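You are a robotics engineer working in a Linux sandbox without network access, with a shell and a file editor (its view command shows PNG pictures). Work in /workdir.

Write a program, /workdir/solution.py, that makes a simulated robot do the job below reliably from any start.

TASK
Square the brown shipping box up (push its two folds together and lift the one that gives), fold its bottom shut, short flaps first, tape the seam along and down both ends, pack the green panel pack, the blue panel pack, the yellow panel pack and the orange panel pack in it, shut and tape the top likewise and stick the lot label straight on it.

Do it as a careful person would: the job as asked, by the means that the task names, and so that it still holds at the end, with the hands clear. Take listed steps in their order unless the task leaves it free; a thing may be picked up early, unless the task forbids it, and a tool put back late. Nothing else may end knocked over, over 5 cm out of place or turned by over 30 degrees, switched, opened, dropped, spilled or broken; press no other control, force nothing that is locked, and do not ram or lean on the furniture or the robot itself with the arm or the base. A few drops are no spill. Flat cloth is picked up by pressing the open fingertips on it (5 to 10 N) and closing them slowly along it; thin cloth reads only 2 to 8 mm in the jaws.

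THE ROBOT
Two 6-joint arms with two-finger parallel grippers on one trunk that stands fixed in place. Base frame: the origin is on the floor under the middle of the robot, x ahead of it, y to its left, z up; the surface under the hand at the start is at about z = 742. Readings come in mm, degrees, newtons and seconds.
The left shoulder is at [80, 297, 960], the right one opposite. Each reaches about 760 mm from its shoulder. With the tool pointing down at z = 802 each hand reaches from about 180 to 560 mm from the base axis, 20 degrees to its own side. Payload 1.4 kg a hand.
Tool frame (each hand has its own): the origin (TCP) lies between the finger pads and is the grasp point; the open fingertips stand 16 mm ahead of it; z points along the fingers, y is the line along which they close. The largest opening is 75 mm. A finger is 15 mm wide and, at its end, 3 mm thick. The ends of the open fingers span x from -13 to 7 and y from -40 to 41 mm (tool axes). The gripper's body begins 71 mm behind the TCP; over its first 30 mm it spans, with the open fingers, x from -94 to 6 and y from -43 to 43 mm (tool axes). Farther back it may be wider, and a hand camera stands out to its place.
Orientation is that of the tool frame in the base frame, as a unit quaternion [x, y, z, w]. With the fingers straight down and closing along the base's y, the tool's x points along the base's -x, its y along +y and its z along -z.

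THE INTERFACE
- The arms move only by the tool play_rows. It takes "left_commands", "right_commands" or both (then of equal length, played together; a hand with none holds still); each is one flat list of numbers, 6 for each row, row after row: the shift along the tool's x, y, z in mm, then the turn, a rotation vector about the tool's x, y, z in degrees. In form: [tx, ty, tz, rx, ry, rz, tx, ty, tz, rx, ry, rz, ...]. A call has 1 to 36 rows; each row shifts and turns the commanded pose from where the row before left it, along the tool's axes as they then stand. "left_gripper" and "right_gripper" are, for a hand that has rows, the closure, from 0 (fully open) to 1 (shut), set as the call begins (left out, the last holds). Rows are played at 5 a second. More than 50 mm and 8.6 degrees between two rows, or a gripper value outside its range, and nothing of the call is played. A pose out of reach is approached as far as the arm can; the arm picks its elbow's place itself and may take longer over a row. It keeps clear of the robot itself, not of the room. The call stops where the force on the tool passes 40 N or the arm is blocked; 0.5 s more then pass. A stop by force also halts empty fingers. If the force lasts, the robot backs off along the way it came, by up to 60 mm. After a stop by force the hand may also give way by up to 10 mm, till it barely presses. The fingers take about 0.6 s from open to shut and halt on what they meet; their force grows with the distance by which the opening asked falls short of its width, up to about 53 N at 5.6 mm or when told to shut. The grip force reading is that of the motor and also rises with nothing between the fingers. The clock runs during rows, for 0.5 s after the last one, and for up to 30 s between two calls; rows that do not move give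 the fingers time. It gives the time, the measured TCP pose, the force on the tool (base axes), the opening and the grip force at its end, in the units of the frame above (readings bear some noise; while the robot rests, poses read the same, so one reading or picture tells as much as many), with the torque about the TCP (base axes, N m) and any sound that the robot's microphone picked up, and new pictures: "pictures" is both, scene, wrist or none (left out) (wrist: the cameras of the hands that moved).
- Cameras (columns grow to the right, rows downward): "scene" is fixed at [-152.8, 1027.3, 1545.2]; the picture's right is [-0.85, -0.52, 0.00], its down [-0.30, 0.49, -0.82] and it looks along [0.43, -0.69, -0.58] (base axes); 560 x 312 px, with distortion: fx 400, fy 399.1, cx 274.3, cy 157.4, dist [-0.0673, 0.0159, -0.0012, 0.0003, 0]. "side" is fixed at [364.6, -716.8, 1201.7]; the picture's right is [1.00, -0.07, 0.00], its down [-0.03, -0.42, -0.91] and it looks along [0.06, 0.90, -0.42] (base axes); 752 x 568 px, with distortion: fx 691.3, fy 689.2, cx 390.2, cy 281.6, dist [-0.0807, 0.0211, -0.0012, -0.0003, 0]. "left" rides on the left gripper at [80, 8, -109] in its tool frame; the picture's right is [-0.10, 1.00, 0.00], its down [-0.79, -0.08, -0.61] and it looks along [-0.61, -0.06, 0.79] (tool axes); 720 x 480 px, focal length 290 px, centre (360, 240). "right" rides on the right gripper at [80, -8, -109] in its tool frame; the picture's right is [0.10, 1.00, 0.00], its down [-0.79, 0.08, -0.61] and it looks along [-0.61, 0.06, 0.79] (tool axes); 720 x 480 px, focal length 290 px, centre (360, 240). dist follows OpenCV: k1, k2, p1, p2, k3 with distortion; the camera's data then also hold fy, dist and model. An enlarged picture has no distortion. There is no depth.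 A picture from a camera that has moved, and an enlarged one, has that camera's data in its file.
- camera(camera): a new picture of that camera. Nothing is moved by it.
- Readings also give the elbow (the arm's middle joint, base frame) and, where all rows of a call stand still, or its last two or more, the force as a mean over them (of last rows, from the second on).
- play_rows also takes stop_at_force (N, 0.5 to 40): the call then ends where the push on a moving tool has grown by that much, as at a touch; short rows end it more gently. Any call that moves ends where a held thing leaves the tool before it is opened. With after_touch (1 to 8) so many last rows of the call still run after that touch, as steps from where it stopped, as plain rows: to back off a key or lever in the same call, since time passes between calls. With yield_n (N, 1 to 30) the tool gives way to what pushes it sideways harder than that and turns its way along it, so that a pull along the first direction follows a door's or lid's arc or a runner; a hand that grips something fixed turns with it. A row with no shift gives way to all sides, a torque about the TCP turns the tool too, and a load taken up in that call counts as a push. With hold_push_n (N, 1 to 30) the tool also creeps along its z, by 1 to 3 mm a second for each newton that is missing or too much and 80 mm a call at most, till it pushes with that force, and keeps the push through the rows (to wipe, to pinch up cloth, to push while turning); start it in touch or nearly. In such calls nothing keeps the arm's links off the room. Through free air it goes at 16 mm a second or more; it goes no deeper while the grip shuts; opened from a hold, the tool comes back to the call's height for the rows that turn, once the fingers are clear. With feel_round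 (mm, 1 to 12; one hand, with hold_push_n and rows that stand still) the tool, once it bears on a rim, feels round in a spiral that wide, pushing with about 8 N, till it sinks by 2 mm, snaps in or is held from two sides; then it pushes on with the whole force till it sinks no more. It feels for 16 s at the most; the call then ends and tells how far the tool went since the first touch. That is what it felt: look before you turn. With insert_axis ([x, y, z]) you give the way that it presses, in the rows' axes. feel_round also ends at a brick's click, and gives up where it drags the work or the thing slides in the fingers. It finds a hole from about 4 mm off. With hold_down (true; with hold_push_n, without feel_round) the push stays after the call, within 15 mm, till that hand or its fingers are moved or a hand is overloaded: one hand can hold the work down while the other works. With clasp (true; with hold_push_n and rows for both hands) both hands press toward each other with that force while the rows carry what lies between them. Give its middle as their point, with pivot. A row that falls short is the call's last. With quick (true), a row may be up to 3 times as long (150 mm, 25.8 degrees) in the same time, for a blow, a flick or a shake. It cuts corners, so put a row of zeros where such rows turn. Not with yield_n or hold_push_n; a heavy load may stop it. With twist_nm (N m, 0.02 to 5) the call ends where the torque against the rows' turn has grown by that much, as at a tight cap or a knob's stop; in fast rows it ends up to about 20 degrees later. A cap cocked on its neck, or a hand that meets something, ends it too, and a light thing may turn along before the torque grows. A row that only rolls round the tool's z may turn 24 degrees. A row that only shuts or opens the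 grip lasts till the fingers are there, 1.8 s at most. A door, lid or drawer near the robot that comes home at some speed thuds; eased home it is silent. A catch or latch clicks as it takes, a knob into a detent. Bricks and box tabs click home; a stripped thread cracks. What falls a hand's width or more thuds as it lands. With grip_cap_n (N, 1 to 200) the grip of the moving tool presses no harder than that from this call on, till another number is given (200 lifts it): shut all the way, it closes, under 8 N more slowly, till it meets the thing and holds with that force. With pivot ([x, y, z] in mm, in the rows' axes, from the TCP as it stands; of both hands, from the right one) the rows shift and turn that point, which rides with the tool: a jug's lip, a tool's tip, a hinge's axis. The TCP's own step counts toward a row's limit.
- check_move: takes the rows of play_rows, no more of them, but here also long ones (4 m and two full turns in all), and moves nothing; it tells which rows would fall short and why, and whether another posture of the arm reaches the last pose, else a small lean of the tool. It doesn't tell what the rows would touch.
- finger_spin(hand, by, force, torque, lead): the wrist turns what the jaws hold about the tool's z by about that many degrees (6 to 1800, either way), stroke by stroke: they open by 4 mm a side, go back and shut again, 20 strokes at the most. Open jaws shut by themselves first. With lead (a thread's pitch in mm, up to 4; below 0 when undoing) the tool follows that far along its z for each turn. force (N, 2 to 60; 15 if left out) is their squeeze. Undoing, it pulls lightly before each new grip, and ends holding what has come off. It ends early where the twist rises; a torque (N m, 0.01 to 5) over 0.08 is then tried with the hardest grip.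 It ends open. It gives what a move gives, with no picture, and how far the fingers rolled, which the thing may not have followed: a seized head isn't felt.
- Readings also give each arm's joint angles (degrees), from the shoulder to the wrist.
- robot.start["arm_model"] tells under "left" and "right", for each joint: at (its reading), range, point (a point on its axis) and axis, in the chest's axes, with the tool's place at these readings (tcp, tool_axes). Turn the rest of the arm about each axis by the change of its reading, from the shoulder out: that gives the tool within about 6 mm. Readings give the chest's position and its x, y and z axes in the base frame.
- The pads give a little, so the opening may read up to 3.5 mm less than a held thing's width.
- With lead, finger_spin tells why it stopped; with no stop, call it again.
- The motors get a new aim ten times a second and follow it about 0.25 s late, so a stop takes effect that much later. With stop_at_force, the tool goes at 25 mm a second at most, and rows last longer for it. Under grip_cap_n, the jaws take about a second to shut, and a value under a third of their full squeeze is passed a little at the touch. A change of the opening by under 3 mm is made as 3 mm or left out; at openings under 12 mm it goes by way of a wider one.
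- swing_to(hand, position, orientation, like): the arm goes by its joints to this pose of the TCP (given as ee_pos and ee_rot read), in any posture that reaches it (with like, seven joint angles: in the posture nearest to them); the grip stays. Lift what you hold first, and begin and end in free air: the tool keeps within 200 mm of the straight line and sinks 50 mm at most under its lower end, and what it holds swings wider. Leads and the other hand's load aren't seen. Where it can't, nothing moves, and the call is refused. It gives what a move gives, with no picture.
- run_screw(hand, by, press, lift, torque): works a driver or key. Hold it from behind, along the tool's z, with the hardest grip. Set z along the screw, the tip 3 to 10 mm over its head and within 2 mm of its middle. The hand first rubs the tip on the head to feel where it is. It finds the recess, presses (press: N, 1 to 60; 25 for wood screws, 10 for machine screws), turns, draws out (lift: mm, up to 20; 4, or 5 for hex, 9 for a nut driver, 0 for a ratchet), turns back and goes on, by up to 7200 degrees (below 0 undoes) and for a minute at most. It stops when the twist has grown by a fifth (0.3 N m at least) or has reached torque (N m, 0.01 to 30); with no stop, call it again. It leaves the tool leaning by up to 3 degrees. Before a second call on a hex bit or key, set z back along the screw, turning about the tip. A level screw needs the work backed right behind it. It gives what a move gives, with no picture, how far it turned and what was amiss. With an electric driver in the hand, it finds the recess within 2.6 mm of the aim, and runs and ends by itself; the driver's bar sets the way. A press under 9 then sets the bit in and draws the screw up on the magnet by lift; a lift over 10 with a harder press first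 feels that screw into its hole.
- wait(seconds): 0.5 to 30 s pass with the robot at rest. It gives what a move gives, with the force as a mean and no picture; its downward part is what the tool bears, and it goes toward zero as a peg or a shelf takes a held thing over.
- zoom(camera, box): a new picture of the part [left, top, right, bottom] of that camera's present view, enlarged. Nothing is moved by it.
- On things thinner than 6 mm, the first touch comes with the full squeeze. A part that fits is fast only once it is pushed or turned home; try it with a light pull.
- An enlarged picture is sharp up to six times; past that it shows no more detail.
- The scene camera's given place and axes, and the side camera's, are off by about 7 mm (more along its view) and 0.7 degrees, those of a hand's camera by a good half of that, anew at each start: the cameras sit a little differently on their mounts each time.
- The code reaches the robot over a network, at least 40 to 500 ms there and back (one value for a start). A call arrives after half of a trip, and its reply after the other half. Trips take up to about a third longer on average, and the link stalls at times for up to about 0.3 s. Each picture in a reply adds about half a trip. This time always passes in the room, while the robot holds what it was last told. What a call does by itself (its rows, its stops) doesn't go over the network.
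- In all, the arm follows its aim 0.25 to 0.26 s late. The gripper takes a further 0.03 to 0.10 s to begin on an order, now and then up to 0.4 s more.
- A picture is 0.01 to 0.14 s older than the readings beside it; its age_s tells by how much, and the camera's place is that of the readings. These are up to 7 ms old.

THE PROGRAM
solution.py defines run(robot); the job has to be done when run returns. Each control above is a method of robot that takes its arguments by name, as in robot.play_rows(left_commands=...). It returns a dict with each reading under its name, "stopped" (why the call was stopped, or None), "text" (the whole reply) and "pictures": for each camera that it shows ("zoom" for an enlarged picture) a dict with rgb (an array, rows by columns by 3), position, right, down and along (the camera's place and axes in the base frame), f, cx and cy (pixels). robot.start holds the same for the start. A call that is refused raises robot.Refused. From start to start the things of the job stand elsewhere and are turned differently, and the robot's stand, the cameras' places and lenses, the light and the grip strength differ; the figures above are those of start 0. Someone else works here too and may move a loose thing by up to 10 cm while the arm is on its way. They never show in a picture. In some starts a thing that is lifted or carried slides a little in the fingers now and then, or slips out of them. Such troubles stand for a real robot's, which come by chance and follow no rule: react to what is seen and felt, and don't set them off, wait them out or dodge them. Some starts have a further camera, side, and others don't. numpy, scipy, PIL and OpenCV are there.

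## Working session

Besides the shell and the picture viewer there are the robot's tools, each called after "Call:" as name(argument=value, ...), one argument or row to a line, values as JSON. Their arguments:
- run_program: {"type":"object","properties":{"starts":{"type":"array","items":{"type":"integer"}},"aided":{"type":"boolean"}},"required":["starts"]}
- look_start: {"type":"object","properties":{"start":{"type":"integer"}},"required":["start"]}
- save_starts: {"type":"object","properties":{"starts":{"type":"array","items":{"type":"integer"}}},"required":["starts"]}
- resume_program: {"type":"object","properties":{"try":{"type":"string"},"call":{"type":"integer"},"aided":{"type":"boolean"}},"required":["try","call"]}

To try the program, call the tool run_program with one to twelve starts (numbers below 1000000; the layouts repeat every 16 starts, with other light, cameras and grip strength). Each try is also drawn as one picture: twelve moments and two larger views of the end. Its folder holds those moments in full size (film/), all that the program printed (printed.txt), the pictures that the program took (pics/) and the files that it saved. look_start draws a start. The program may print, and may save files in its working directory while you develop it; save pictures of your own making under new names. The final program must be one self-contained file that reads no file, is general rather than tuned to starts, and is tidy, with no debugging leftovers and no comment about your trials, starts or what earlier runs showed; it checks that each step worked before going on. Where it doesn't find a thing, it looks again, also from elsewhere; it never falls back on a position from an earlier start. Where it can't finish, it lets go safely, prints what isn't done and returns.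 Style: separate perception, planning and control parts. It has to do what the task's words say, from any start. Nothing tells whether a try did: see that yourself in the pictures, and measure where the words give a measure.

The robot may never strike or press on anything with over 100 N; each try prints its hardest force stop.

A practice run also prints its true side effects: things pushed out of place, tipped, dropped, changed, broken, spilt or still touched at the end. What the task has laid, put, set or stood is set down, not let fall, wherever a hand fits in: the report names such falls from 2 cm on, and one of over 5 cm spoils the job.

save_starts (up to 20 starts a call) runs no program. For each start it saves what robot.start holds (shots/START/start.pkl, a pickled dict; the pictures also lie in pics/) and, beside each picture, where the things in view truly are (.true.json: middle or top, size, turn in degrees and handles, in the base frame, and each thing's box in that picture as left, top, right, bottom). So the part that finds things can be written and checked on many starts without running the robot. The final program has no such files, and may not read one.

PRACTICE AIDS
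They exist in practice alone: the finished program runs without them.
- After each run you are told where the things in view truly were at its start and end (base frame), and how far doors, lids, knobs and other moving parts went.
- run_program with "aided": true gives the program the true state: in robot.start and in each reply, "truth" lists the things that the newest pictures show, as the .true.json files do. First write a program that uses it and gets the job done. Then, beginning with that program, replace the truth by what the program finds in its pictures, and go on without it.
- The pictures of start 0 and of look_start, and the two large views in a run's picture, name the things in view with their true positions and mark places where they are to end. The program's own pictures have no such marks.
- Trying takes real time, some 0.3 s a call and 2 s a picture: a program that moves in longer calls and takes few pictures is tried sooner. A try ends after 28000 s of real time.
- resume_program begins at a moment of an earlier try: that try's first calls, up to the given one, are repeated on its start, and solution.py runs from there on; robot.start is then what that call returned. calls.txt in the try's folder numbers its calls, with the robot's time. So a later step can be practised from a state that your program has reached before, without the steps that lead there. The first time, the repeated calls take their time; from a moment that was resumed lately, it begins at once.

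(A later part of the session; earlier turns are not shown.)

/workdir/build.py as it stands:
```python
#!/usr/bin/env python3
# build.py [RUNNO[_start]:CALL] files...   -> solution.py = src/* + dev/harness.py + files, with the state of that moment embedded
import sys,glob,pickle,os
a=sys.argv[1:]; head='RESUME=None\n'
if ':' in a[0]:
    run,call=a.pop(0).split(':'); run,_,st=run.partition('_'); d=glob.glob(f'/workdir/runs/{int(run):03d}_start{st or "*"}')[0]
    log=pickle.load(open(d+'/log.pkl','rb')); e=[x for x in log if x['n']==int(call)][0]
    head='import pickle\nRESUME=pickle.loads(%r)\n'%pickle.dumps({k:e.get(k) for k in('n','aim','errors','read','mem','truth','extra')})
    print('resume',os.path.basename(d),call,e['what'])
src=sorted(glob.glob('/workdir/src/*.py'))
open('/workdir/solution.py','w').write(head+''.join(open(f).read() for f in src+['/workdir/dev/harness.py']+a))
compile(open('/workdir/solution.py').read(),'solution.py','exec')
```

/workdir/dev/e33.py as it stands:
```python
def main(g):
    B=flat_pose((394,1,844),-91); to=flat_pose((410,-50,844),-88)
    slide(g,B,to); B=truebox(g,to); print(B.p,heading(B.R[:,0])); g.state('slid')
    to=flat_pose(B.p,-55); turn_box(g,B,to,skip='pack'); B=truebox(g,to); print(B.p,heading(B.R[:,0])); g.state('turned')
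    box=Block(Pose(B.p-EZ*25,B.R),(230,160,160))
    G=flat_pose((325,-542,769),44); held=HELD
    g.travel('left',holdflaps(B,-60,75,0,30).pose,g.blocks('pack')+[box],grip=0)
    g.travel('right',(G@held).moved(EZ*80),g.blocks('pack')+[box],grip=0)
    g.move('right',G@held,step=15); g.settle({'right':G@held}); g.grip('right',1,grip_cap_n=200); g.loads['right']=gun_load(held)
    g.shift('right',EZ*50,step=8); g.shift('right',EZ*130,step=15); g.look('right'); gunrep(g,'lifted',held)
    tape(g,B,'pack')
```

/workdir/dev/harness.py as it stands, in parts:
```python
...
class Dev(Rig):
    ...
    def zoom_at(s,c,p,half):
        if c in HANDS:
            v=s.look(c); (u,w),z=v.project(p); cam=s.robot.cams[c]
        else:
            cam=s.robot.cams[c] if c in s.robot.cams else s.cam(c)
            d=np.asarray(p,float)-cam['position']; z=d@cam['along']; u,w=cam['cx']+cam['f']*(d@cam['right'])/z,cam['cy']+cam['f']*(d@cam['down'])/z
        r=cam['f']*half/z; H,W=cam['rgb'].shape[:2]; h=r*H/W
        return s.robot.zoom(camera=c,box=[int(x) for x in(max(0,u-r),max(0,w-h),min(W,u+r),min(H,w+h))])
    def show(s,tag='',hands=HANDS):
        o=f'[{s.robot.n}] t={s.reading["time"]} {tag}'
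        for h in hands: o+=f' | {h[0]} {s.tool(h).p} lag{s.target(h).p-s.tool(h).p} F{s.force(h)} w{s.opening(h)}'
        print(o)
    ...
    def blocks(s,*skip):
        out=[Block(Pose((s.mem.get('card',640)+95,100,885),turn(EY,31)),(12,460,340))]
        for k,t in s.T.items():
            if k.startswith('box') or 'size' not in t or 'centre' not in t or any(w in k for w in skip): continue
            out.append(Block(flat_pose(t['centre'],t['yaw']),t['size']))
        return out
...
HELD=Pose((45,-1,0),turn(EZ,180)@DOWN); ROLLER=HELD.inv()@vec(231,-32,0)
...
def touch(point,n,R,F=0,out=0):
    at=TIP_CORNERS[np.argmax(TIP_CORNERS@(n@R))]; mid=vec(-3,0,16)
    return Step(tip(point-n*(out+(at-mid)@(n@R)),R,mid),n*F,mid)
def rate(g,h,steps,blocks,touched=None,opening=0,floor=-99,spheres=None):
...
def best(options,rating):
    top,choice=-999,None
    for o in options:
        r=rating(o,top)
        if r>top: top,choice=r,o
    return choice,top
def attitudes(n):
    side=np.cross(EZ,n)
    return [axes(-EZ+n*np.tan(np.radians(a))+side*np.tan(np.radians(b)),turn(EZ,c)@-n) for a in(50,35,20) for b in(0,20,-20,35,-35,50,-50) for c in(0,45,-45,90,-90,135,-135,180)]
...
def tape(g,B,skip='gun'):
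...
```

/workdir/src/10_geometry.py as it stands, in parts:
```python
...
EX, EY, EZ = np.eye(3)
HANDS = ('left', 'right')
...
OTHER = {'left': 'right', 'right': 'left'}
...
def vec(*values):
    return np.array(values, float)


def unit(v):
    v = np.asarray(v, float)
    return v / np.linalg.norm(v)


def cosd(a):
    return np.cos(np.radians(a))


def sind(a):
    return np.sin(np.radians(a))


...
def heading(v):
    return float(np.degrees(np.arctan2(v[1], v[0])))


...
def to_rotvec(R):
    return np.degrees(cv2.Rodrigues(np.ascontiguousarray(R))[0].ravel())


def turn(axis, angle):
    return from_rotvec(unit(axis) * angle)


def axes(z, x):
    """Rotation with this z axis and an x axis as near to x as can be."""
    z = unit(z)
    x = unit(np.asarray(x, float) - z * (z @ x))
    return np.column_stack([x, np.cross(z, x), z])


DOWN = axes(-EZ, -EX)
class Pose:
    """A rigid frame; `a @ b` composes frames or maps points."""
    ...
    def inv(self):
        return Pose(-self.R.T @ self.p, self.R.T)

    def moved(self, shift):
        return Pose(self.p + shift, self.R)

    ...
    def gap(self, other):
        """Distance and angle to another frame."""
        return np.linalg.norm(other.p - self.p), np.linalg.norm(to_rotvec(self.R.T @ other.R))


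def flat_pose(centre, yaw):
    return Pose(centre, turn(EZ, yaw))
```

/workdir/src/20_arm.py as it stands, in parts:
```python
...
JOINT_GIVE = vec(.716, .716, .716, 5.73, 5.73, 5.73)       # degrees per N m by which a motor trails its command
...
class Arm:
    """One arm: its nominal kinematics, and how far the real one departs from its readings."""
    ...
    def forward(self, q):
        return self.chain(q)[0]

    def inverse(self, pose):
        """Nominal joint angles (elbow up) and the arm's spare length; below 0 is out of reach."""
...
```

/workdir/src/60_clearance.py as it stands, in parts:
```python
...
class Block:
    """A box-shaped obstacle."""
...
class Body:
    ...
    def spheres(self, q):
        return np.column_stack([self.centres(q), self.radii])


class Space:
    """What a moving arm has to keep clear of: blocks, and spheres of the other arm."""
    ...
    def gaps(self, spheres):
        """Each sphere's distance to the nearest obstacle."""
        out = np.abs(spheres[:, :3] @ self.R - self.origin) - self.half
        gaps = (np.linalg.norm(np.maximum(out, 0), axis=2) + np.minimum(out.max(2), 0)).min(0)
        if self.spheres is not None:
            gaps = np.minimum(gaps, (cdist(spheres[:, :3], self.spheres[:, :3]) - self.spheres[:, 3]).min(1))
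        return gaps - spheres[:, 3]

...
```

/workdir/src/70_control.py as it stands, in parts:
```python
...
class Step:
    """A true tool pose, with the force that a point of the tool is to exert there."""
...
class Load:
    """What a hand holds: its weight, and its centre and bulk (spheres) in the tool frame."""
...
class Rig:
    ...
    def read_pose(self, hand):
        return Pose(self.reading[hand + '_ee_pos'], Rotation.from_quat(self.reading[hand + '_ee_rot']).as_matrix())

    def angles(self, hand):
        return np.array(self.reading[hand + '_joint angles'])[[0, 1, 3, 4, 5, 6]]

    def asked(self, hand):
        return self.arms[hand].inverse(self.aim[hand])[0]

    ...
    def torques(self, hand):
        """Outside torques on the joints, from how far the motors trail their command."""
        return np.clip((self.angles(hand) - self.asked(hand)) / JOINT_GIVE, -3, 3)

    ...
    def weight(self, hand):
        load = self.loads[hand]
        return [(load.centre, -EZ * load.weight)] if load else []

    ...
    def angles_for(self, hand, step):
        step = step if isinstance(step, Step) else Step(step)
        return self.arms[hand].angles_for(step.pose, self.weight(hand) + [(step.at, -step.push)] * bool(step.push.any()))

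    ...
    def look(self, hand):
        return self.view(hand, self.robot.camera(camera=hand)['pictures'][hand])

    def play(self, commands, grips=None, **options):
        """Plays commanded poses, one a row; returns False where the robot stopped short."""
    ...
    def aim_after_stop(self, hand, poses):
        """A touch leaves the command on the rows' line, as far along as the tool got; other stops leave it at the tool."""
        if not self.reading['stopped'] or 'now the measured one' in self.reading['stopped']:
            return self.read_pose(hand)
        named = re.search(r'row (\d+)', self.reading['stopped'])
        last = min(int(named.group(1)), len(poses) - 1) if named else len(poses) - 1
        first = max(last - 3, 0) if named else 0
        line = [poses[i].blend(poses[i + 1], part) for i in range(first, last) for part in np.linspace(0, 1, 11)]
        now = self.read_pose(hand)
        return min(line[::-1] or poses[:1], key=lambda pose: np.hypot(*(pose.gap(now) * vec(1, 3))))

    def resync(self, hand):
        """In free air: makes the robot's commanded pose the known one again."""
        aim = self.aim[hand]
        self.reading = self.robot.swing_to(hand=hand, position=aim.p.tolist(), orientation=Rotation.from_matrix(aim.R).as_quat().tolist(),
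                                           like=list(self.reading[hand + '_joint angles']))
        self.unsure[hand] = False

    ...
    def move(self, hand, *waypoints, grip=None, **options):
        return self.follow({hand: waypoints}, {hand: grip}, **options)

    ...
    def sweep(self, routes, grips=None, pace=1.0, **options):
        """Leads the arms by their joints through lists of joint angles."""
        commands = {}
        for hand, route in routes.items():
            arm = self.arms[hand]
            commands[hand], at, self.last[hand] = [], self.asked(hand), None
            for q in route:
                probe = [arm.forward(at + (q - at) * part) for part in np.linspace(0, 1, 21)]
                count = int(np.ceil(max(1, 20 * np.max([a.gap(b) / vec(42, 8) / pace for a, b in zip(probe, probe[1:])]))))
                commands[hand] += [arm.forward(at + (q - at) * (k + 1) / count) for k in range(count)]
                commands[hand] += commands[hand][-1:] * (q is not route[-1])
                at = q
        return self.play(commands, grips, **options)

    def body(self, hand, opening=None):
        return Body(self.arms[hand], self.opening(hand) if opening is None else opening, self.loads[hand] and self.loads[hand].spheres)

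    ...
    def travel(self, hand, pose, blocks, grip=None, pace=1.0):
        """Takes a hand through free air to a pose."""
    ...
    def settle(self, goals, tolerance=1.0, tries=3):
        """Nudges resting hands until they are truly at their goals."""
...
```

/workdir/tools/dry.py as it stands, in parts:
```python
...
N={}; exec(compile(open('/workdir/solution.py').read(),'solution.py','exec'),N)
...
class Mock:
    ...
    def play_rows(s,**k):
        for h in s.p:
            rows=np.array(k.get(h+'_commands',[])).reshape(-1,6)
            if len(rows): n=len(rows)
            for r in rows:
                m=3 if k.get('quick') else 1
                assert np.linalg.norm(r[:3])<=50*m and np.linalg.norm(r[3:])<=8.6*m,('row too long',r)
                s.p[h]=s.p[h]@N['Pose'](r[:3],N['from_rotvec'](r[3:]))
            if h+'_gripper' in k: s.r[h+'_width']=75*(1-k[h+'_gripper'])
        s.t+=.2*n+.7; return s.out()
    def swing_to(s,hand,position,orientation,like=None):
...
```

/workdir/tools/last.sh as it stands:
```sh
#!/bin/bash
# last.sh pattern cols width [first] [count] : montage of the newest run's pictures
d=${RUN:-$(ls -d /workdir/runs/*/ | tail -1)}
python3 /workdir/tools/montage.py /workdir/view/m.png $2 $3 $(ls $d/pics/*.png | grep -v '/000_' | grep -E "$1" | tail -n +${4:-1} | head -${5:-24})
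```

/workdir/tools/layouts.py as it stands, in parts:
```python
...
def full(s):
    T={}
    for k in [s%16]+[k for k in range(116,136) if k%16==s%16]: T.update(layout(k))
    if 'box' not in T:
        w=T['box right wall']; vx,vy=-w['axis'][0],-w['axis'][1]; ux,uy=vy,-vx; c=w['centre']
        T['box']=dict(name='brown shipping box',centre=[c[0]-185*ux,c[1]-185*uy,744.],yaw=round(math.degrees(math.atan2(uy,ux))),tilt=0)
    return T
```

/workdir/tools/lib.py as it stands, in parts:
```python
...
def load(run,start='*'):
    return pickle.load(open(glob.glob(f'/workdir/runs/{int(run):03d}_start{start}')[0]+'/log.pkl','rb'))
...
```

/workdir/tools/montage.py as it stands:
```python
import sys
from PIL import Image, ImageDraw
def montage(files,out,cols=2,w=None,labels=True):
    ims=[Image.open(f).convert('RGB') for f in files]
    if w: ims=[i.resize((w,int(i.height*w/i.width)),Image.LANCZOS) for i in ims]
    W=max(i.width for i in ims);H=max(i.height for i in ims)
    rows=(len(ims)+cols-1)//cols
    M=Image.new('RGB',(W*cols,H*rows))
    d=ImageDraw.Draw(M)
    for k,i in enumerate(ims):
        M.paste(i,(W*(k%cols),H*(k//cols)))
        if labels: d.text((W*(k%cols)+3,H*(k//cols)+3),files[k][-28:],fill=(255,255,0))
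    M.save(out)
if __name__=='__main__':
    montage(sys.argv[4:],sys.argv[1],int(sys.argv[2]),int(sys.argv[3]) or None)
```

View /workdir/runs/056_start0/film.png

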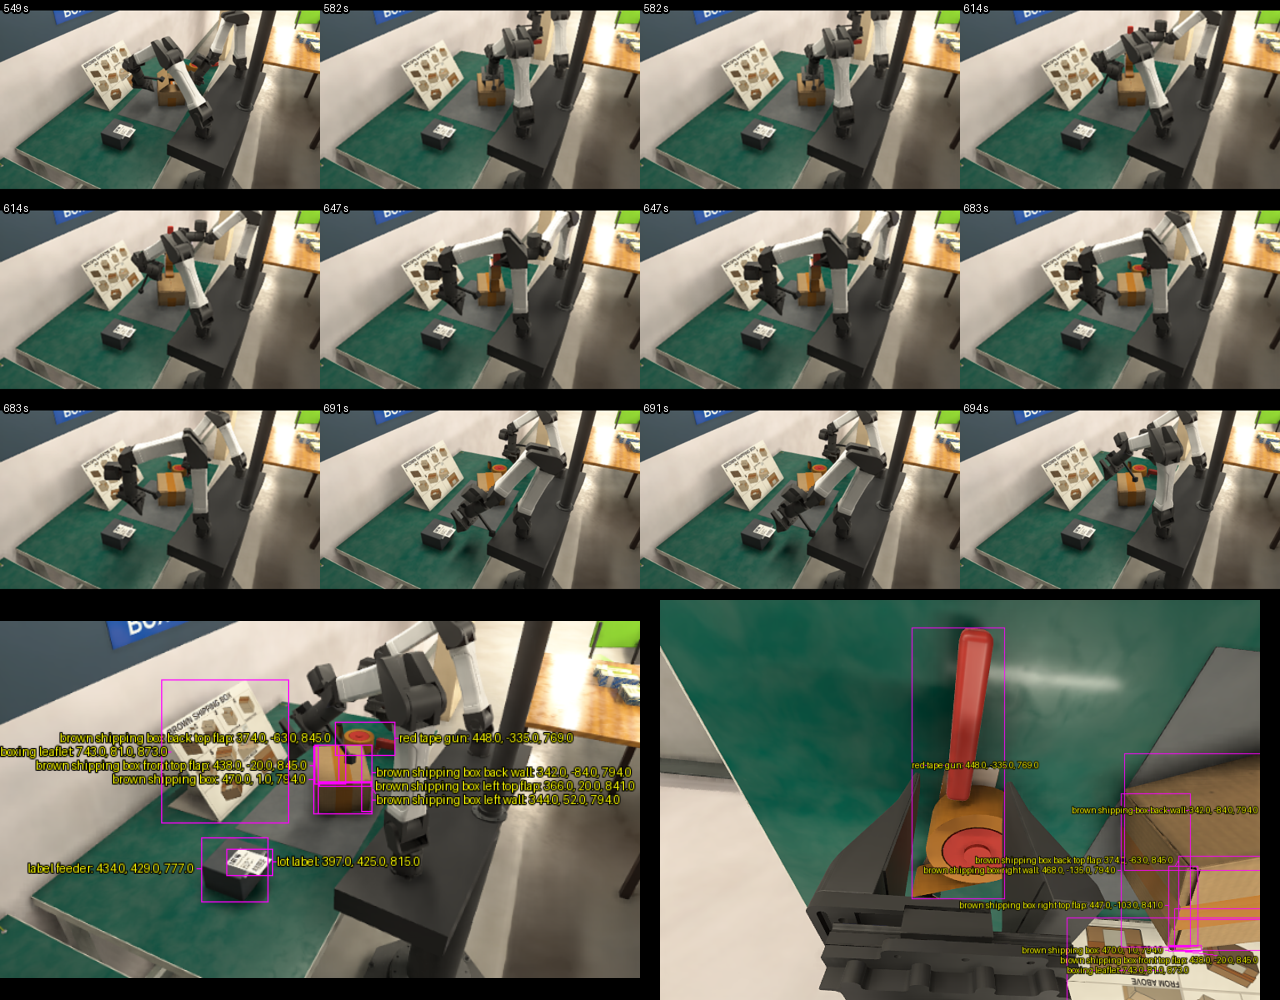

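```bash
cd /workdir; cat > /tmp/rows.py <<'E'
import sys,re
src=open('/workdir/tools/dry.py').read()
src=src.replace("                s.p[h]=s.p[h]@N['Pose'](r[:3],N['from_rotvec'](r[3:]))","                s.p[h]=s.p[h]@N['Pose'](r[:3],N['from_rotvec'](r[3:]))\n                if getattr(Mock,'n',0)==CALL: print(h[0],s.p[h].p,s.arms[h].inverse(s.p[h])[0],round(np.linalg.norm(r[:3])),round(np.linalg.norm(r[3:]),1))")
src=src.replace("s.t+=.2*n+.7;","Mock.n=getattr(Mock,'n',0)+1; s.t+=.2*n+.7;")
CALL=int(sys.argv[2]); exec(src)
E
python3 /tmp/rows.py 128 0 | head -40; sed -n '308,312p' runs/056_start0/calls.txt; ./build.py 52:260 dev/e33.py; git status 2>/dev/null | head -1
```

```text
r [ 309.2  111.  1094.3] [ 72.6   3.8 122.7 -39.9 130.1 -13.9] 26 7.7
r [ 328.1  104.1 1111.8] [ 69.8   3.4 121.2 -40.8 130.1  -8.8] 27 7.7
r [ 346.5   95.6 1130.1] [ 67.    2.9 119.7 -41.7 130.1  -3.7] 27 7.6
r [ 364.3   85.6 1149. ] [ 64.2   2.5 118.2 -42.6 130.    1.4] 28 7.5
r [ 381.4   73.9 1168.7] [ 61.4   2.  116.7 -43.4 130.    6.5] 29 7.5
r [ 381.4   73.9 1168.7] [ 61.4   2.  116.7 -43.4 130.    6.5] 0 0.0
r [ 410.3   59.7 1160.9] [ 56.8   3.3 115.7 -41.7 128.   10. ] 33 3.0
r [ 438.4   42.9 1152.7] [ 52.3   4.6 114.8 -40.  126.1  13.4] 34 3.1
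r [ 465.7   23.6 1144.2] [ 47.8   5.9 113.8 -38.3 124.2  16.9] 34 3.3
r [ 491.7    1.8 1135.3] [ 43.2   7.2 112.9 -36.5 122.3  20.3] 35 3.5
r [ 516.3  -22.5 1126.2] [ 38.7   8.5 111.9 -34.8 120.3  23.8] 36 3.6
r [ 539.1  -49.1 1116.9] [ 34.2   9.8 111.  -33.1 118.4  27.3] 36 3.8
r [ 560.1  -77.8 1107.4] [ 29.6  11.1 110.  -31.4 116.5  30.7] 37 4.0
r [ 579.  -108.5 1097.7] [ 25.1  12.4 109.1 -29.7 114.6  34.2] 37 4.2
r [ 595.5 -141.1 1087.9] [ 20.6  13.6 108.1 -27.9 112.6  37.7] 38 4.3
r [ 609.6 -175.3 1078.1] [ 16.   14.9 107.2 -26.2 110.7  41.1] 38 4.5
r [ 621.  -210.9 1068.2] [ 11.5  16.2 106.2 -24.5 108.8  44.6] 39 4.7
r [ 621.  -210.9 1068.2] [ 11.5  16.2 106.2 -24.5 108.8  44.6] 0 0.0
r [ 621.2 -237.5 1048.8] [  8.3  16.7 106.2 -20.3 107.4  47.5] 33 5.3
r [ 618.8 -264.2 1029.9] [  5.   17.1 106.1 -16.2 106.   50.5] 33 5.5
r [ 613.9 -290.4 1011.5] [  1.8  17.6 106.1 -12.  104.7  53.4] 32 5.7
r [ 606.5 -316.1  993.8] [ -1.4  18.  106.1  -7.9 103.3  56.3] 32 5.9
r [ 596.7 -340.9  976.8] [ -4.6  18.5 106.   -3.7 101.9  59.3] 32 6.1
r [ 584.8 -364.6  960.7] [ -7.9  18.9 106.    0.4 100.5  62.2] 31 6.3
r [ 570.9 -387.   945.6] [-11.1  19.4 105.9   4.5  99.1  65.2] 30 6.4
r [ 555.2 -407.9  931.4] [-14.3  19.8 105.9   8.7  97.8  68.1] 30 6.6
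r [ 537.9 -427.2  918.4] [-17.6  20.2 105.9  12.8  96.4  71.1] 29 6.8
r [ 519.4 -444.8  906.5] [-20.8  20.7 105.8  17.   95.   74. ] 28 6.9
r [ 499.8 -460.5  895.7] [-24.   21.1 105.8  21.1  93.6  76.9] 27 7.1
r [ 479.3 -474.5  886.2] [-27.2  21.6 105.8  25.3  92.2  79.9] 27 7.2
r [ 458.3 -486.5  877.9] [-30.5  22.  105.7  29.4  90.9  82.8] 26 7.4
r [ 437.  -496.8  870.9] [-33.7  22.5 105.7  33.6  89.5  85.8] 25 7.5
r [ 415.5 -505.2  865.1] [-36.9  22.9 105.6  37.7  88.1  88.7] 24 7.6
r [ 394.1 -511.9  860.5] [-40.1  23.4 105.6  41.9  86.7  91.6] 23 7.7
r [ 373.  -517.   857.2] [-43.4  23.8 105.6  46.   85.4  94.6] 22 7.8
gun {'name': 'red tape gun', 'centre': [315.0, 86.0, 1028.0], 'size': [307.0, 125.0, 58.0], 'yaw': -60.0, 'tilt': 88, 'foot_top_z': [861.0, 1194.0], 'handles': [[288.0, 130.0, 1108.0]]}
{'name': 'red tape gun', 'centre': [315.0, 86.0, 1028.0], 'size': [307.0, 125.0, 58.0], 'yaw': -60.0, 'tilt': 88, 'foot_top_z': [861.0, 1194.0], 'handles': [[288.0, 130.0, 1108.0]]}
EXC Failure('no free way for the left arm') ['run:840', 'main:1033', 'travel:742', 'find_route:568']
dry time 685
308 648.0 s zoom
309 655.8 s play_rows
310 658.2 s play_rows
311 659.1 s play_rows
312 660.5 s play_rows
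resume 052_start0 260 camera
```

```bash
cd /workdir; cat > dev/e37.py <<'E'
def main(g):
    B=flat_pose((406,-41.5,844),-56); shut=Block(Pose(B.p-EZ*50,B.R),(230,160,104)); G=flat_pose((330,-540,769),45)
    got={}; play=g.play
    g.play=lambda c,grips=None,**o: got.update(c)
    g.travel('right',(G@HELD).moved(EZ*70),g.blocks('gun')+[shut]); g.play=play; P=got['right']
    def rep(tag): print(tag,np.array(g.aim['right'].gap(g.read_pose('right'))),g.asked('right'),g.angles('right'),g.reading.get('text','').split('chest axes')[-1][60:260])
    g.robot.wait(seconds=.5); g.reading=g.robot.log[-1]; rep('start')
    ps=[g.aim['right']]+P
    print(g.robot.check_move(right_commands=[float(x) for a,b in zip(ps,ps[1:]) for s in [a.inv()@b] for x in(*s.p,*to_rotvec(s.R))]).get('text'))
    for a,b in((0,2),(2,6),(6,12),(12,18),(18,35)): g.play({'right':P[a:b]}); rep(b)
E
./build.py 55:308 dev/e37.py; tools/dry.py 128 | grep -E 'UNR|EXC|dry'
```

```text
resume 055_start0 308 zoom
dry time 658
```

Call:
resume_program(
  try="055_start0",
  call=308,
  aided=true,
)

```text
start 0: the program ran to its end; ended at 660 s after 7 calls; force stops 0; side effects: lot gun is still touched; picture: runs/057_start0/film.png
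truly, at the start (base frame, mm): brown shipping box middle [430.0, 105.0, 744.0], turned -94.0 degrees; green panel pack middle [298.0, 418.0, 760.0], turned -43.0 degrees; brown shipping box inside top [385.0, 108.0, 820.0], turned -94.0 degrees; blue panel pack middle [335.0, 299.0, 760.0], turned 27.0 degrees; yellow panel pack middle [322.0, -218.0, 761.0], turned -16.0 degrees; orange panel pack middle [494.0, -202.0, 760.0], turned 10.0 degrees; lot label middle [397.0, 425.0, 815.0], turned -84.0 degrees; brown shipping box back bottom flap middle [330.0, -38.0, 753.0], turned to 0.0 degrees (shut 90.0, open 0.0); brown shipping box right bottom flap middle [331.0, -73.0, 746.0], turned to -0.0 degrees (shut 90.0, open 0.0); brown shipping box back wall middle [418.0, -45.0, 753.0], turned to 178.0 degrees (shut 90.0, open 0.0); brown shipping box right wall middle [415.0, -80.0, 746.0], turned to 2.0 degrees (shut 90.0, open 0.0); brown shipping box front bottom flap middle [341.0, 112.0, 744.0], turned to 0.0 degrees (shut 90.0, open 0.0); brown shipping box left bottom flap middle [348.0, 147.0, 750.0], turned to 0.0 degrees (shut 90.0, open 0.0); brown shipping box left wall middle [433.0, 140.0, 750.0], turned to 2.0 degrees (shut 90.0, open 0.0); brown shipping box back top flap middle [507.0, -52.0, 753.0], turned to 0.0 degrees (shut 90.0, open 0.0); label feeder middle [434.0, 429.0, 777.0], turned -84.0 degrees
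truly, at the end (base frame, mm): brown shipping box middle [470.0, 1.0, 794.0], turned -56.0 degrees; blue panel pack middle [385.0, -52.0, 769.0], turned -56.0 degrees; lot label middle [397.0, 425.0, 815.0], turned -84.0 degrees; red tape gun middle [401.0, -423.0, 807.0], turned 44.0 degrees; label feeder middle [434.0, 429.0, 777.0], turned -84.0 degrees; brown shipping box right wall middle [468.0, -135.0, 794.0], turned to 89.8 degrees (shut 90.0, open 0.0); brown shipping box right top flap middle [447.0, -103.0, 841.0], turned to 90.0 degrees (shut 90.0, open 0.0); brown shipping box right bottom flap middle [447.0, -103.0, 747.0], turned to 89.7 degrees (shut 90.0, open 0.0); brown shipping box back wall middle [342.0, -84.0, 794.0], turned to 90.2 degrees (shut 90.0, open 0.0); brown shipping box left wall middle [344.0, 52.0, 794.0], turned to 89.8 degrees (shut 90.0, open 0.0); brown shipping box back top flap middle [374.0, -63.0, 845.0], turned to 90.3 degrees (shut 90.0, open 0.0); brown shipping box left top flap middle [366.0, 20.0, 841.0], turned to 90.0 degrees (shut 90.0, open 0.0)
truly, parts that move: brown shipping box back bottom flap turns from 90 (shut) to 0 (open) degrees: 0 at the start, 0 to 0 on the way, 0 at the end; brown shipping box right bottom flap turns from 90 (shut) to 0 (open) degrees: -0 at the start, -0 to 89.7 on the way, 89.7 at the end; brown shipping box back wall turns from 90 (shut) to 0 (open) degrees: 178 at the start, 90.2 to 178 on the way, 90.2 at the end; brown shipping box right wall turns from 90 (shut) to 0 (open) degrees: 2 at the start, 2 to 89.8 on the way, 89.8 at the end; brown shipping box front bottom flap turns from 90 (shut) to 0 (open) degrees: 0 at the start, 0 to 0 on the way, 0 at the end; brown shipping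 box left bottom flap turns from 90 (shut) to 0 (open) degrees: 0 at the start, 0 to 0 on the way, 0 at the end; brown shipping box left wall turns from 90 (shut) to 0 (open) degrees: 2 at the start, 2 to 89.8 on the way, 89.8 at the end; brown shipping box back top flap turns from 90 (shut) to 0 (open) degrees: 0 at the start, 0 to 90.3 on the way, 90.3 at the end
start [2.1 0.8] [ 75.5   4.3 124.2 -39.  130.2 -19. ] [ 75.5   4.3 124.2 -39.5 130.2 -18.8] 
every row is in reach
2 [15.4  2.9] [ 69.8   3.4 121.2 -40.8 130.1  -8.8] [ 70.    2.3 120.5 -41.2 130.5  -7.8] 
6 [9.4 2.1] [ 61.4   2.  116.7 -43.4 130.    6.5] [ 61.1   0.4 116.8 -41.8 130.8   8.5] 
12 [11.3  5.2] [ 34.2   9.8 111.  -33.1 118.4  27.3] [ 33.2   8.5 111.  -27.9 118.4  33. ] 
18 [30.6  7.9] [ 11.5  16.2 106.2 -24.5 108.8  44.6] [ 10.9  16.7 108.  -21.  107.7  51.9] 
35 [65.1  6.8] [-43.4  23.8 105.6  46.   85.4  94.6] [-40.4  29.4 112.   38.1  80.2  98.1]
```

```bash
cd /workdir; cat > /tmp/a.py <<'E'
exec(open('/workdir/tools/lib.py').read())
log=load(55)
for e in log:
    if e['n']>=298 and 'right_ee_pos' in e:
        p=Pose(*e['aim']['right']); m=Pose(e['right_ee_pos'],Rotation.from_quat(e['right_ee_rot']).as_matrix())
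        print(e['n'],e['what'],np.array(p.gap(m)),Arm('right').inverse(p)[0],[l[:200] for l in e.get('text','').split('\n') if 'reach' in l or 'stopped' in l])
E
python3 /tmp/a.py
```

```text
298 play_rows [29.1  9.9] [ 81.5  26.7 122.  -61.8 143.7 -53.6] []
299 play_rows [29.1  9.8] [ 81.5  34.4 123.4 -70.6 143.7 -53.6] []
301 play_rows [25.3  6.3] [ 79.4  27.9 127.9 -70.6 139.5 -44.2] []
302 play_rows [29.   4.6] [ 81.4  25.6 125.  -70.3 136.1 -34.4] []
303 play_rows [0. 0.] [ 75.5   4.3 124.2 -39.  130.2 -19. ] ['right hand out of reach, approached as far as the arm can: row 12 (row 12: the arm would meet the other arm; short by 11.0 mm and 1.0 degrees)']
304 play_rows [2.  0.8] [ 75.5   4.3 124.2 -39.  130.2 -19. ] []
305 play_rows [2.1 0.8] [ 75.5   4.3 124.2 -39.  130.2 -19. ] []
```

```bash
cd /workdir
python3 - <<'E'
p='src/70_control.py'; s=open(p).read()
s=s.replace("""        if not self.reading['stopped'] or 'now the measured one' in self.reading['stopped']:
            return self.read_pose(hand)
""","""        if not self.reading['stopped']:
            arm, q = self.arms[hand], self.angles(hand)
            return arm.forward(q - JOINT_GIVE * arm.torques(q, self.weight(hand)))
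        if 'now the measured one' in self.reading['stopped']:
            return self.read_pose(hand)
""")
s=s.replace("""        arm = self.arms[hand]
        opening = max(self.opening(hand), 0 if grip""","""        arm = self.arms[hand]
        if self.unsure[hand]:
            self.resync(hand)
        opening = max(self.opening(hand), 0 if grip""")
open(p,'w').write(s)
E
cat > /tmp/a.py <<'E'
exec(open('/workdir/tools/lib.py').read())
sys.path.insert(0,'/workdir/tools'); from layouts import full
class G(Rig):
    def __init__(s): s.arms={h:Arm(h) for h in HANDS}; s.loads=dict.fromkeys(HANDS)
g=G()
def grip(L,psi,tilt,sg,x0):
    d=L.R@vec(sind(psi),cosd(psi),0); z=d*cosd(tilt)-EZ*sind(tilt)
    return Pose(L@(x0,-34,0)-z*8,axes(z,sg*np.cross(EZ,d)))
B=flat_pose((406,-41.5,846),-56)
for s in range(116,132):
    t=full(s); L=[v for k,v in t.items() if 'lot label' in k][0]; L=flat_pose(L['centre'],L['yaw'])
    feeder=Block(L@Pose((0,38,-38)),(120,118,75)); card=Block(Pose((745,100,885),turn(EY,31)),(12,460,340)); o=f'{s%16} {L.p[:2]} {heading(L.R[:,1]):.0f} '
    for tilt in(0,12,22,35):
        r=[]
        for psi in range(-90,91,15):
            for sg in(1,-1):
                P=grip(L,psi,tilt,sg,-np.interp(abs(psi),(0,45,90),(0,18,18))*np.sign(psi))
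                sc=min(30,3*g.angles_for('left',P)[1]); sp=g.body('left',16).spheres(g.arms['left'].angles_for(P)[0])
                sc=min(sc,Space([card]).gaps(sp).min(),Space([feeder]).gaps(sp).min()+8)
                if sc>3: r.append(f"{psi}{'+' if sg>0 else '-'}")
        o+=f'\n     {tilt}: '+' '.join(r)
    print(o)
E
python3 /tmp/a.py
```

```text
4 [433. 298.] -7 
     0: 
     12: -90- -45+ 30- 45- 75+
     22: -45+ -30+ 15- 30- 45-
     35: -60+ -45+ -30+ -15+ 0- 15- 30- 45- 60-
5 [458. 355.] 24 
     0: 
     12: -45+ -30+ -15+
     22: -45+ -30+ -15+ -15- 0+ 30- 45+ 45-
     35: -60+ -45+ -30+ -15+ 0+ 0- 15+ 15- 30+ 30- 45+ 45- 60-
6 [567. 248.] 24 
     0: -30+ -15+
     12: -30+ -15+ -15- 0+ 0- 15+ 45- 75+
     22: -30+ -15+ 0+ 0- 15+ 15- 30+ 30- 45+ 45- 60+
     35: -30+ -15+ 0+ 0- 15+ 15- 30+ 30- 45+ 45- 60+ 60-
7 [493. 214.] 16 
     0: 
     12: -30+ -15+ -15- 0+
     22: -45+ -30+ -15+ 0+ 0- 15+ 15- 30+ 30- 45+ 45- 60+
     35: -45+ -30+ -15+ 0+ 0- 15+ 15- 30+ 30- 45+ 45- 60-
8 [460. 295.] 33 
     0: 
     12: -30+ -15+ 0+
     22: -45+ -30+ -15+ 0+ 0- 15+
     35: -45+ -30+ -15+ 0+ 15+ 15- 30+ 30- 45+ 45- 60+ 60-
9 [366. 445.] -32 
     0: 
     12: -15- 0- 15-
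     22: -15- 0- 15-
     35: -30- -15- 0- 15- 30-
10 [537. 397.] 42 
     0: -30+
     12: -30+ -15+ -15- 0+ 15+ 75+
     22: -30+ -15+ 0+ 0- 15+ 15- 30+ 30- 45+ 45- 60+
     35: -45+ -30+ -15+ 0+ 0- 15+ 15- 30+ 30- 45+ 45- 60+ 60-
11 [452. 391.] 7 
     0: 
     12: -45+ 30- 45-
     22: -45+ -30+ 15- 30- 45-
     35: -60+ -45+ -30+ -30- -15+ -15- 0+ 0- 15+ 15- 30- 45- 60-
12 [495. 386.] -10 
     0: 
     12: 15- 30- 45-
     22: -45+ -45- -30+ -30- -15+ -15- 0+ 0- 15+ 15- 30- 45-
     35: -60+ -45+ -45- -30+ -30- -15+ -15- 0+ 0- 15- 30- 45- 60-
13 [400. 327.] 21 
     0: 
     12: -60- -45+ -30+ -15+
     22: -45+ -30+ -15+
     35: -60+ -45+ -30+ -15+ 0+ 45- 60-
14 [544. 323.] 6 
     0: 
     12: -45+ -30+ -15+ 30- 45+ 45-
     22: -45+ -30+ -30- -15+ -15- 0+ 0- 15+ 15- 30+ 30- 45-
     35: -60+ -45+ -30+ -15+ -15- 0+ 0- 15+ 15- 30+ 30- 45- 60-
15 [380. 371.] 15 
     0: 
     12: -75- -45+ -30+ 45- 75+ 90+
     22: -90- -45+ -30+ 45-
     35: -60+ -45+ -30+ 30- 45- 60-
0 [397. 425.] 6 
     0: 
     12: 30- 45-
     22: -45+ 30- 45-
     35: -60+ -45+ -30+ 0- 15- 30- 45- 60-
1 [507. 411.] 0 
     0: 45-
     12: -60- -45+ 15- 30+ 30- 45-
     22: -45+ -45- -30+ -30- -15+ -15- 0+ 0- 15+ 15- 30- 45-
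     35: -60+ -45+ -45- -30+ -30- -15+ -15- 0+ 0- 15+ 15- 30- 45- 60-
2 [390. 314.] -3 
     0: 
     12: -90- -45+ 45- 75+
     22: -45+ 30- 45- 90+
     35: -60+ -45+ -30+ 15- 30- 45- 60-
3 [395. 248.] 5 
     0: 
     12: -60- -45+ -30+ 90+
     22: -45+ -30+ 45-
     35: -60+ -45+ -30+ -15+ 45- 60-
```

```bash
cd /workdir; cat >> dev/harness.py <<'E'
def label_grip(L,psi,tilt,sg):
    d=L.R@vec(sind(psi),cosd(psi),0); z=d*cosd(tilt)-EZ*sind(tilt)
    return Pose(L@(-np.interp(psi,(-45,45),(-18,18)),-34,0)-z*8,axes(z,sg*np.cross(EZ,d)))
def labrep(g,tag,p,half=90):
    g.zoom_at('side',p,half); t=g.T['lot label']; g.show(tag,['left']); print('    label',t['centre'],t['yaw'],t['tilt'],t['foot_top_z'])
E
cat > dev/e38.py <<'E'
def main(g):
    B=flat_pose((406,-41.5,846),-56); shut=Block(Pose(B.p-EZ*52,B.R),(230,160,104)); blocks=g.blocks('pack')+[shut]
    L=flat_pose((397,425,815),-84); Y=L.R[:,1]; P=label_grip(L,45,15,-1); z=P.R[:,2]
    g.travel('right',Pose((330,-330,950),DOWN),blocks)
    g.travel('left',P.moved(-z*45),blocks,grip=1-22/75); g.settle({'left':P.moved(-z*45)}); labrep(g,'before',L.p); g.look('left')
    g.move('left',P,step=8); g.settle({'left':P}); labrep(g,'in',L.p); g.look('left')
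    g.grip('left',1); labrep(g,'shut',L.p); print(g.reading['left_grasp_force'])
    g.move('left',P.moved(-Y*15+EZ*10),step=4); labrep(g,'peel1',L.p)
    g.move('left',P.moved(-Y*25+EZ*35),step=5); labrep(g,'peel2',L.p)
    g.move('left',P.moved(-Y*25+EZ*100),step=10); labrep(g,'up',L.p+EZ*80,120); g.look('left')
    g.zoom_at('scene',L.p+EZ*90,100)
E
./build.py 56:327 dev/e38.py; tools/dry.py 128 | grep -E 'UNR|EXC|dry'
```

```text
resume 056_start0 327 camera
dry time 698
```

Call:
resume_program(
  try="056_start0",
  call=327,
  aided=true,
)

```text
start 0: the program ran to its end; ended at 706 s after 24 calls; force stops 1, the hardest at 71 N; side effects: lot label is still touched; picture: runs/058_start0/film.png
truly, at the start (base frame, mm): brown shipping box middle [430.0, 105.0, 744.0], turned -94.0 degrees; green panel pack middle [298.0, 418.0, 760.0], turned -43.0 degrees; brown shipping box inside top [385.0, 108.0, 820.0], turned -94.0 degrees; blue panel pack middle [335.0, 299.0, 760.0], turned 27.0 degrees; yellow panel pack middle [322.0, -218.0, 761.0], turned -16.0 degrees; orange panel pack middle [494.0, -202.0, 760.0], turned 10.0 degrees; lot label middle [397.0, 425.0, 815.0], turned -84.0 degrees; brown shipping box back bottom flap middle [330.0, -38.0, 753.0], turned to 0.0 degrees (shut 90.0, open 0.0); brown shipping box right bottom flap middle [331.0, -73.0, 746.0], turned to -0.0 degrees (shut 90.0, open 0.0); brown shipping box back wall middle [418.0, -45.0, 753.0], turned to 178.0 degrees (shut 90.0, open 0.0); brown shipping box right wall middle [415.0, -80.0, 746.0], turned to 2.0 degrees (shut 90.0, open 0.0); brown shipping box front bottom flap middle [341.0, 112.0, 744.0], turned to 0.0 degrees (shut 90.0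, open 0.0); brown shipping box left bottom flap middle [348.0, 147.0, 750.0], turned to 0.0 degrees (shut 90.0, open 0.0); brown shipping box left wall middle [433.0, 140.0, 750.0], turned to 2.0 degrees (shut 90.0, open 0.0); brown shipping box back top flap middle [507.0, -52.0, 753.0], turned to 0.0 degrees (shut 90.0, open 0.0); label feeder middle [434.0, 429.0, 777.0], turned -84.0 degrees
truly, at the end (base frame, mm): brown shipping box middle [470.0, 1.0, 794.0], turned -56.0 degrees; lot label middle [370.0, 421.0, 901.0], turned -86.0 degrees; label feeder middle [434.0, 429.0, 777.0], turned -84.0 degrees; red tape gun middle [448.0, -335.0, 769.0], turned 6.0 degrees; brown shipping box right top flap middle [447.0, -103.0, 841.0], turned to 90.0 degrees (shut 90.0, open 0.0); brown shipping box right wall middle [468.0, -135.0, 794.0], turned to 89.8 degrees (shut 90.0, open 0.0); brown shipping box back top flap middle [374.0, -63.0, 845.0], turned to 90.3 degrees (shut 90.0, open 0.0); brown shipping box back wall middle [342.0, -84.0, 794.0], turned to 90.2 degrees (shut 90.0, open 0.0); brown shipping box right bottom flap middle [447.0, -103.0, 747.0], turned to 89.7 degrees (shut 90.0, open 0.0); brown shipping box front top flap middle [438.0, -20.0, 845.0], turned to 90.3 degrees (shut 90.0, open 0.0); brown shipping box left top flap middle [366.0, 20.0, 841.0], turned to 90.0 degrees (shut 90.0, open 0.0); brown shipping box left wall middle [344.0, 52.0, 794.0], turned to 89.8 degrees (shut 90.0, open 0.0)
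truly, parts that move: brown shipping box back bottom flap turns from 90 (shut) to 0 (open) degrees: 0 at the start, 0 to 0 on the way, 0 at the end; brown shipping box right bottom flap turns from 90 (shut) to 0 (open) degrees: -0 at the start, -0 to 89.7 on the way, 89.7 at the end; brown shipping box back wall turns from 90 (shut) to 0 (open) degrees: 178 at the start, 90.2 to 178 on the way, 90.2 at the end; brown shipping box right wall turns from 90 (shut) to 0 (open) degrees: 2 at the start, 2 to 89.8 on the way, 89.8 at the end; brown shipping box front bottom flap turns from 90 (shut) to 0 (open) degrees: 0 at the start, 0 to 0 on the way, 0 at the end; brown shipping box left bottom flap turns from 90 (shut) to 0 (open) degrees: 0 at the start, 0 to 0 on the way, 0 at the end; brown shipping box left wall turns from 90 (shut) to 0 (open) degrees: 2 at the start, 2 to 89.8 on the way, 89.8 at the end; brown shipping box back top flap turns from 90 (shut) to 0 (open) degrees: 0 at the start, 0 to 90.3 on the way, 90.3 at the end
[334] t=691.9 before | l [321.2 469.6 827.6] lag[-2.   4.2  3.4] F[-0.2  2.3 -2.1] w22.0
    label [397.0, 425.0, 815.0] -84.0 0 [814.0, 816.0]
[339] t=696.3 in | l [355.7 443.9 816.6] lag[-0.8  2.1  3.5] F[ 0.8  2.1 -1.1] w22.0
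    label [397.0, 425.0, 815.0] -84.0 0 [814.0, 816.0]
[342] t=699.0 shut | l [356.4 443.5 820.2] lag[-1.5  2.4 -0.1] F[-0.5  0.7  0.3] w0.3
    label [397.0, 425.0, 820.0] -84.0 1 [815.0, 824.0]
42.6
[344] t=700.9 peel1 | l [342.5 439.6 824.9] lag[-2.1  3.   2.2] F[-0.2  0.4 -0.2] w0.3
    label [383.0, 418.0, 821.0] -86.0 9 [814.0, 829.0]
[346] t=702.9 peel2 | l [333.1 439.2 850.1] lag[-2.7  2.4  2. ] F[ 0.7  2.  -1.2] w0.3
    label [372.0, 419.0, 837.0] -86.0 20 [820.0, 854.0]
[348] t=705.2 up | l [332.  438.5 915.1] lag[-1.5  3.1  1.9] F[-0.7  2.5 -1.1] w0.3
    label [370.0, 421.0, 901.0] -86.0 20 [884.0, 919.0]
```

```bash
cd /workdir; tools/last.sh 'zoom|left' 4 470
```

```text
(no output)
```

View /workdir/view/m.png

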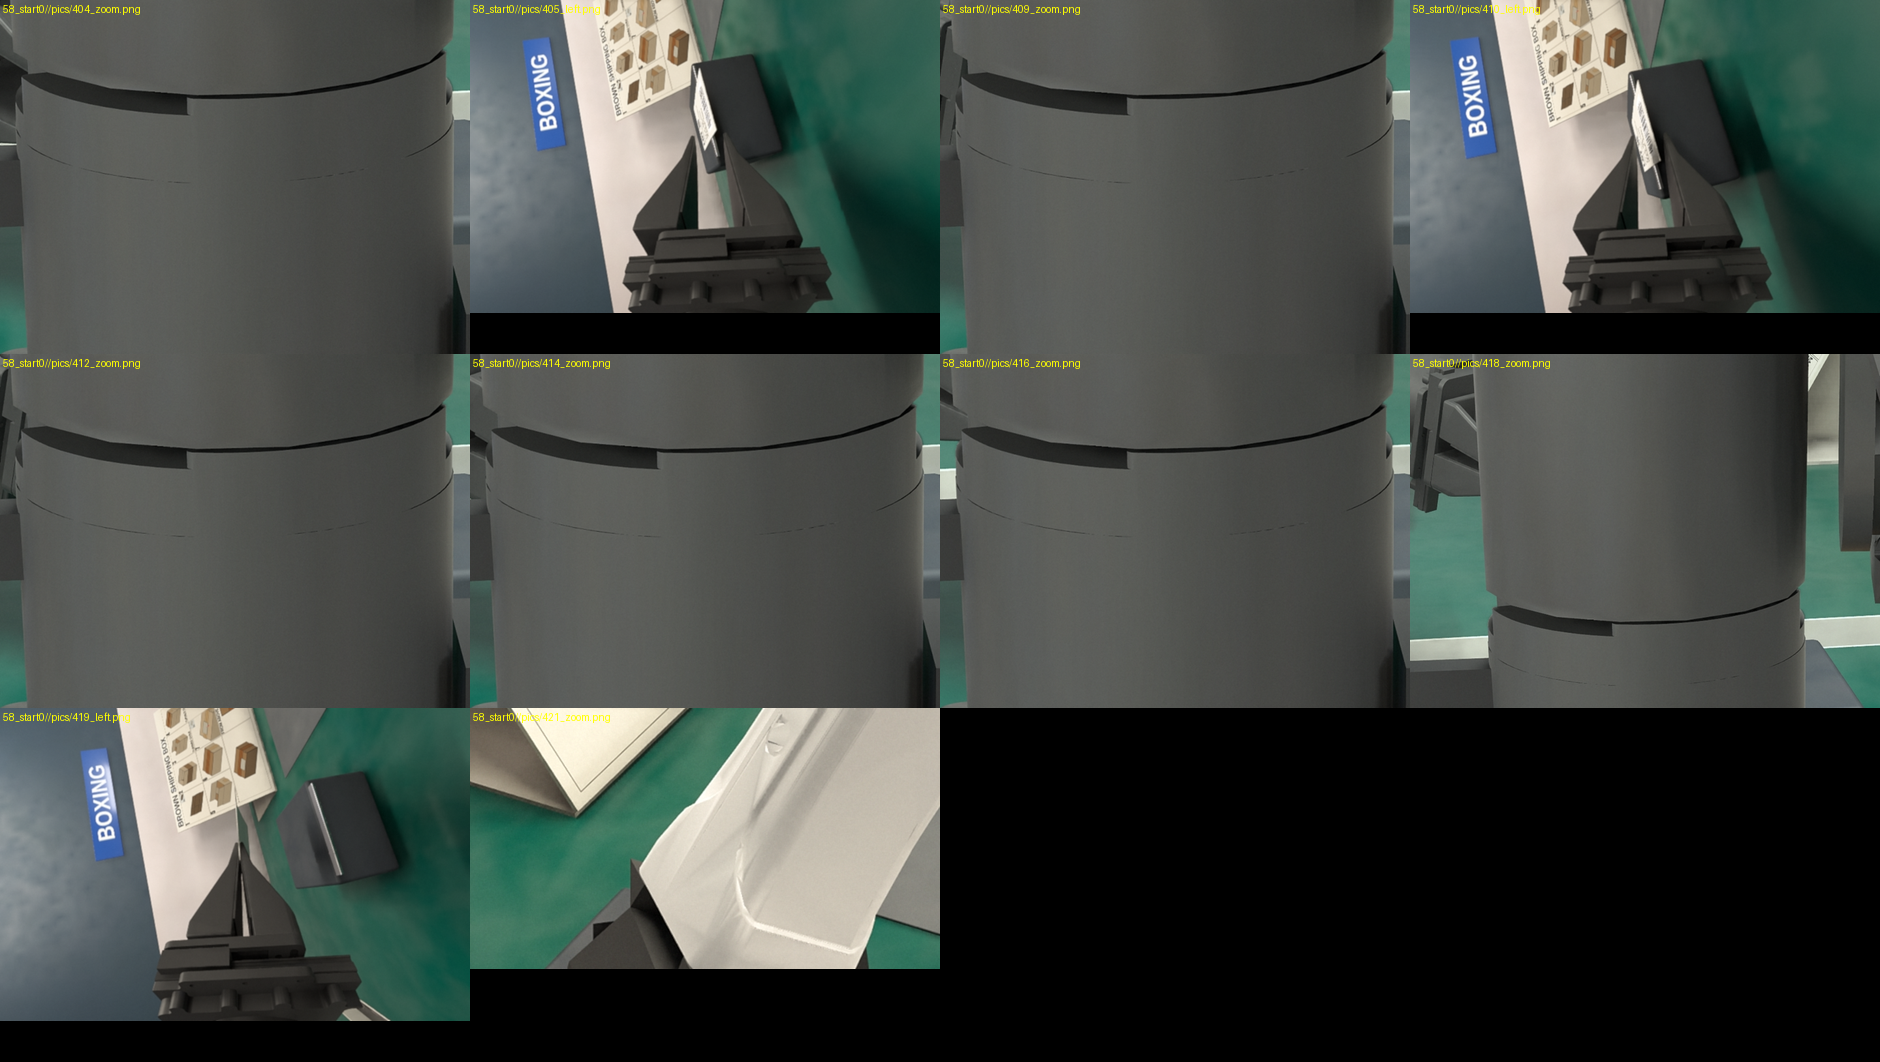

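```bash
cd /workdir; cat > dev/e39.py <<'E'
def main(g):
    B=flat_pose((406,-41.5,847),-56); shut=Block(Pose(B.p-EZ*52,B.R),(230,160,104)); blocks=g.blocks('pack','lot')
    G=lambda L,dz=0,t=18:label_grip(L,45,t,-1).moved(EZ*dz)
    L,sc=best([B@flat_pose((0,v,0),a) for v in(45,-45) for a in(90,-90)],lambda L,f:rate(g,'left',[Step(G(L,5)),Step(G(L,50))],blocks)); print(sc,L.p,heading(L.R[:,1]))
    g.travel('right',Pose((300,-480,950),DOWN),blocks+[shut])
    g.loads['left']=Load(0,(0,0,0),np.array([(0,0,50,50.)]))
    g.travel('left',G(L,70),blocks+[shut]); g.loads['left']=None
    g.move('left',G(L,36),step=8); g.settle({'left':G(L,36)}); labrep(g,'over',L.p)
    for dz in(22,12,4): g.move('left',G(L,dz),step=4); labrep(g,f'dz {dz}',L.p)
    left=g.body('left').spheres(g.angles('left'))
    T=lambda R,x,y,F=0,out=0:touch(L@(x,y,0),-EZ,R,F,out)
    R,sc=best(attitudes(-L.R[:,1]),lambda R,f:rate(g,'right',[T(R,0,25),T(R,0,25,0,40)],blocks,[shut]*2,floor=f,spheres=left)); print(sc,R[:,2])
    g.travel('right',T(R,0,25,0,40).pose,blocks+[shut],grip=1); g.move('right',T(R,0,25),T(R,0,25,6),step=8,rest=2); labrep(g,'pressed',L.p); g.zoom_at('right',L.p,80)
    g.grip('left',1-8/75); labrep(g,'open',L.p)
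    z=G(L).R[:,2]; back=-unit(z*(1,1,0))
    g.move('left',G(L,4).moved(back*15),step=4); labrep(g,'back15',L.p)
    g.move('left',G(L,4).moved(back*45),G(L,40).moved(back*60),step=8); labrep(g,'back45',L.p)
    g.travel('left',Pose((300,300,950),DOWN),blocks+[shut])
    g.move('right',T(R,0,-30,6),T(R,0,-30),T(R,0,-30,0,50),step=8); labrep(g,'wiped',L.p); g.zoom_at('right',L.p,120)
E
./build.py 58:351 dev/e39.py; tools/dry.py 128 | grep -E 'UNR|EXC|dry|^[0-9]'
```

```text
resume 058_start0 351 zoom
30 [443.3 -16.3 847. ] -56.0
27.493940802254595 [ 0.3  0.5 -0.8]
dry time 736
```

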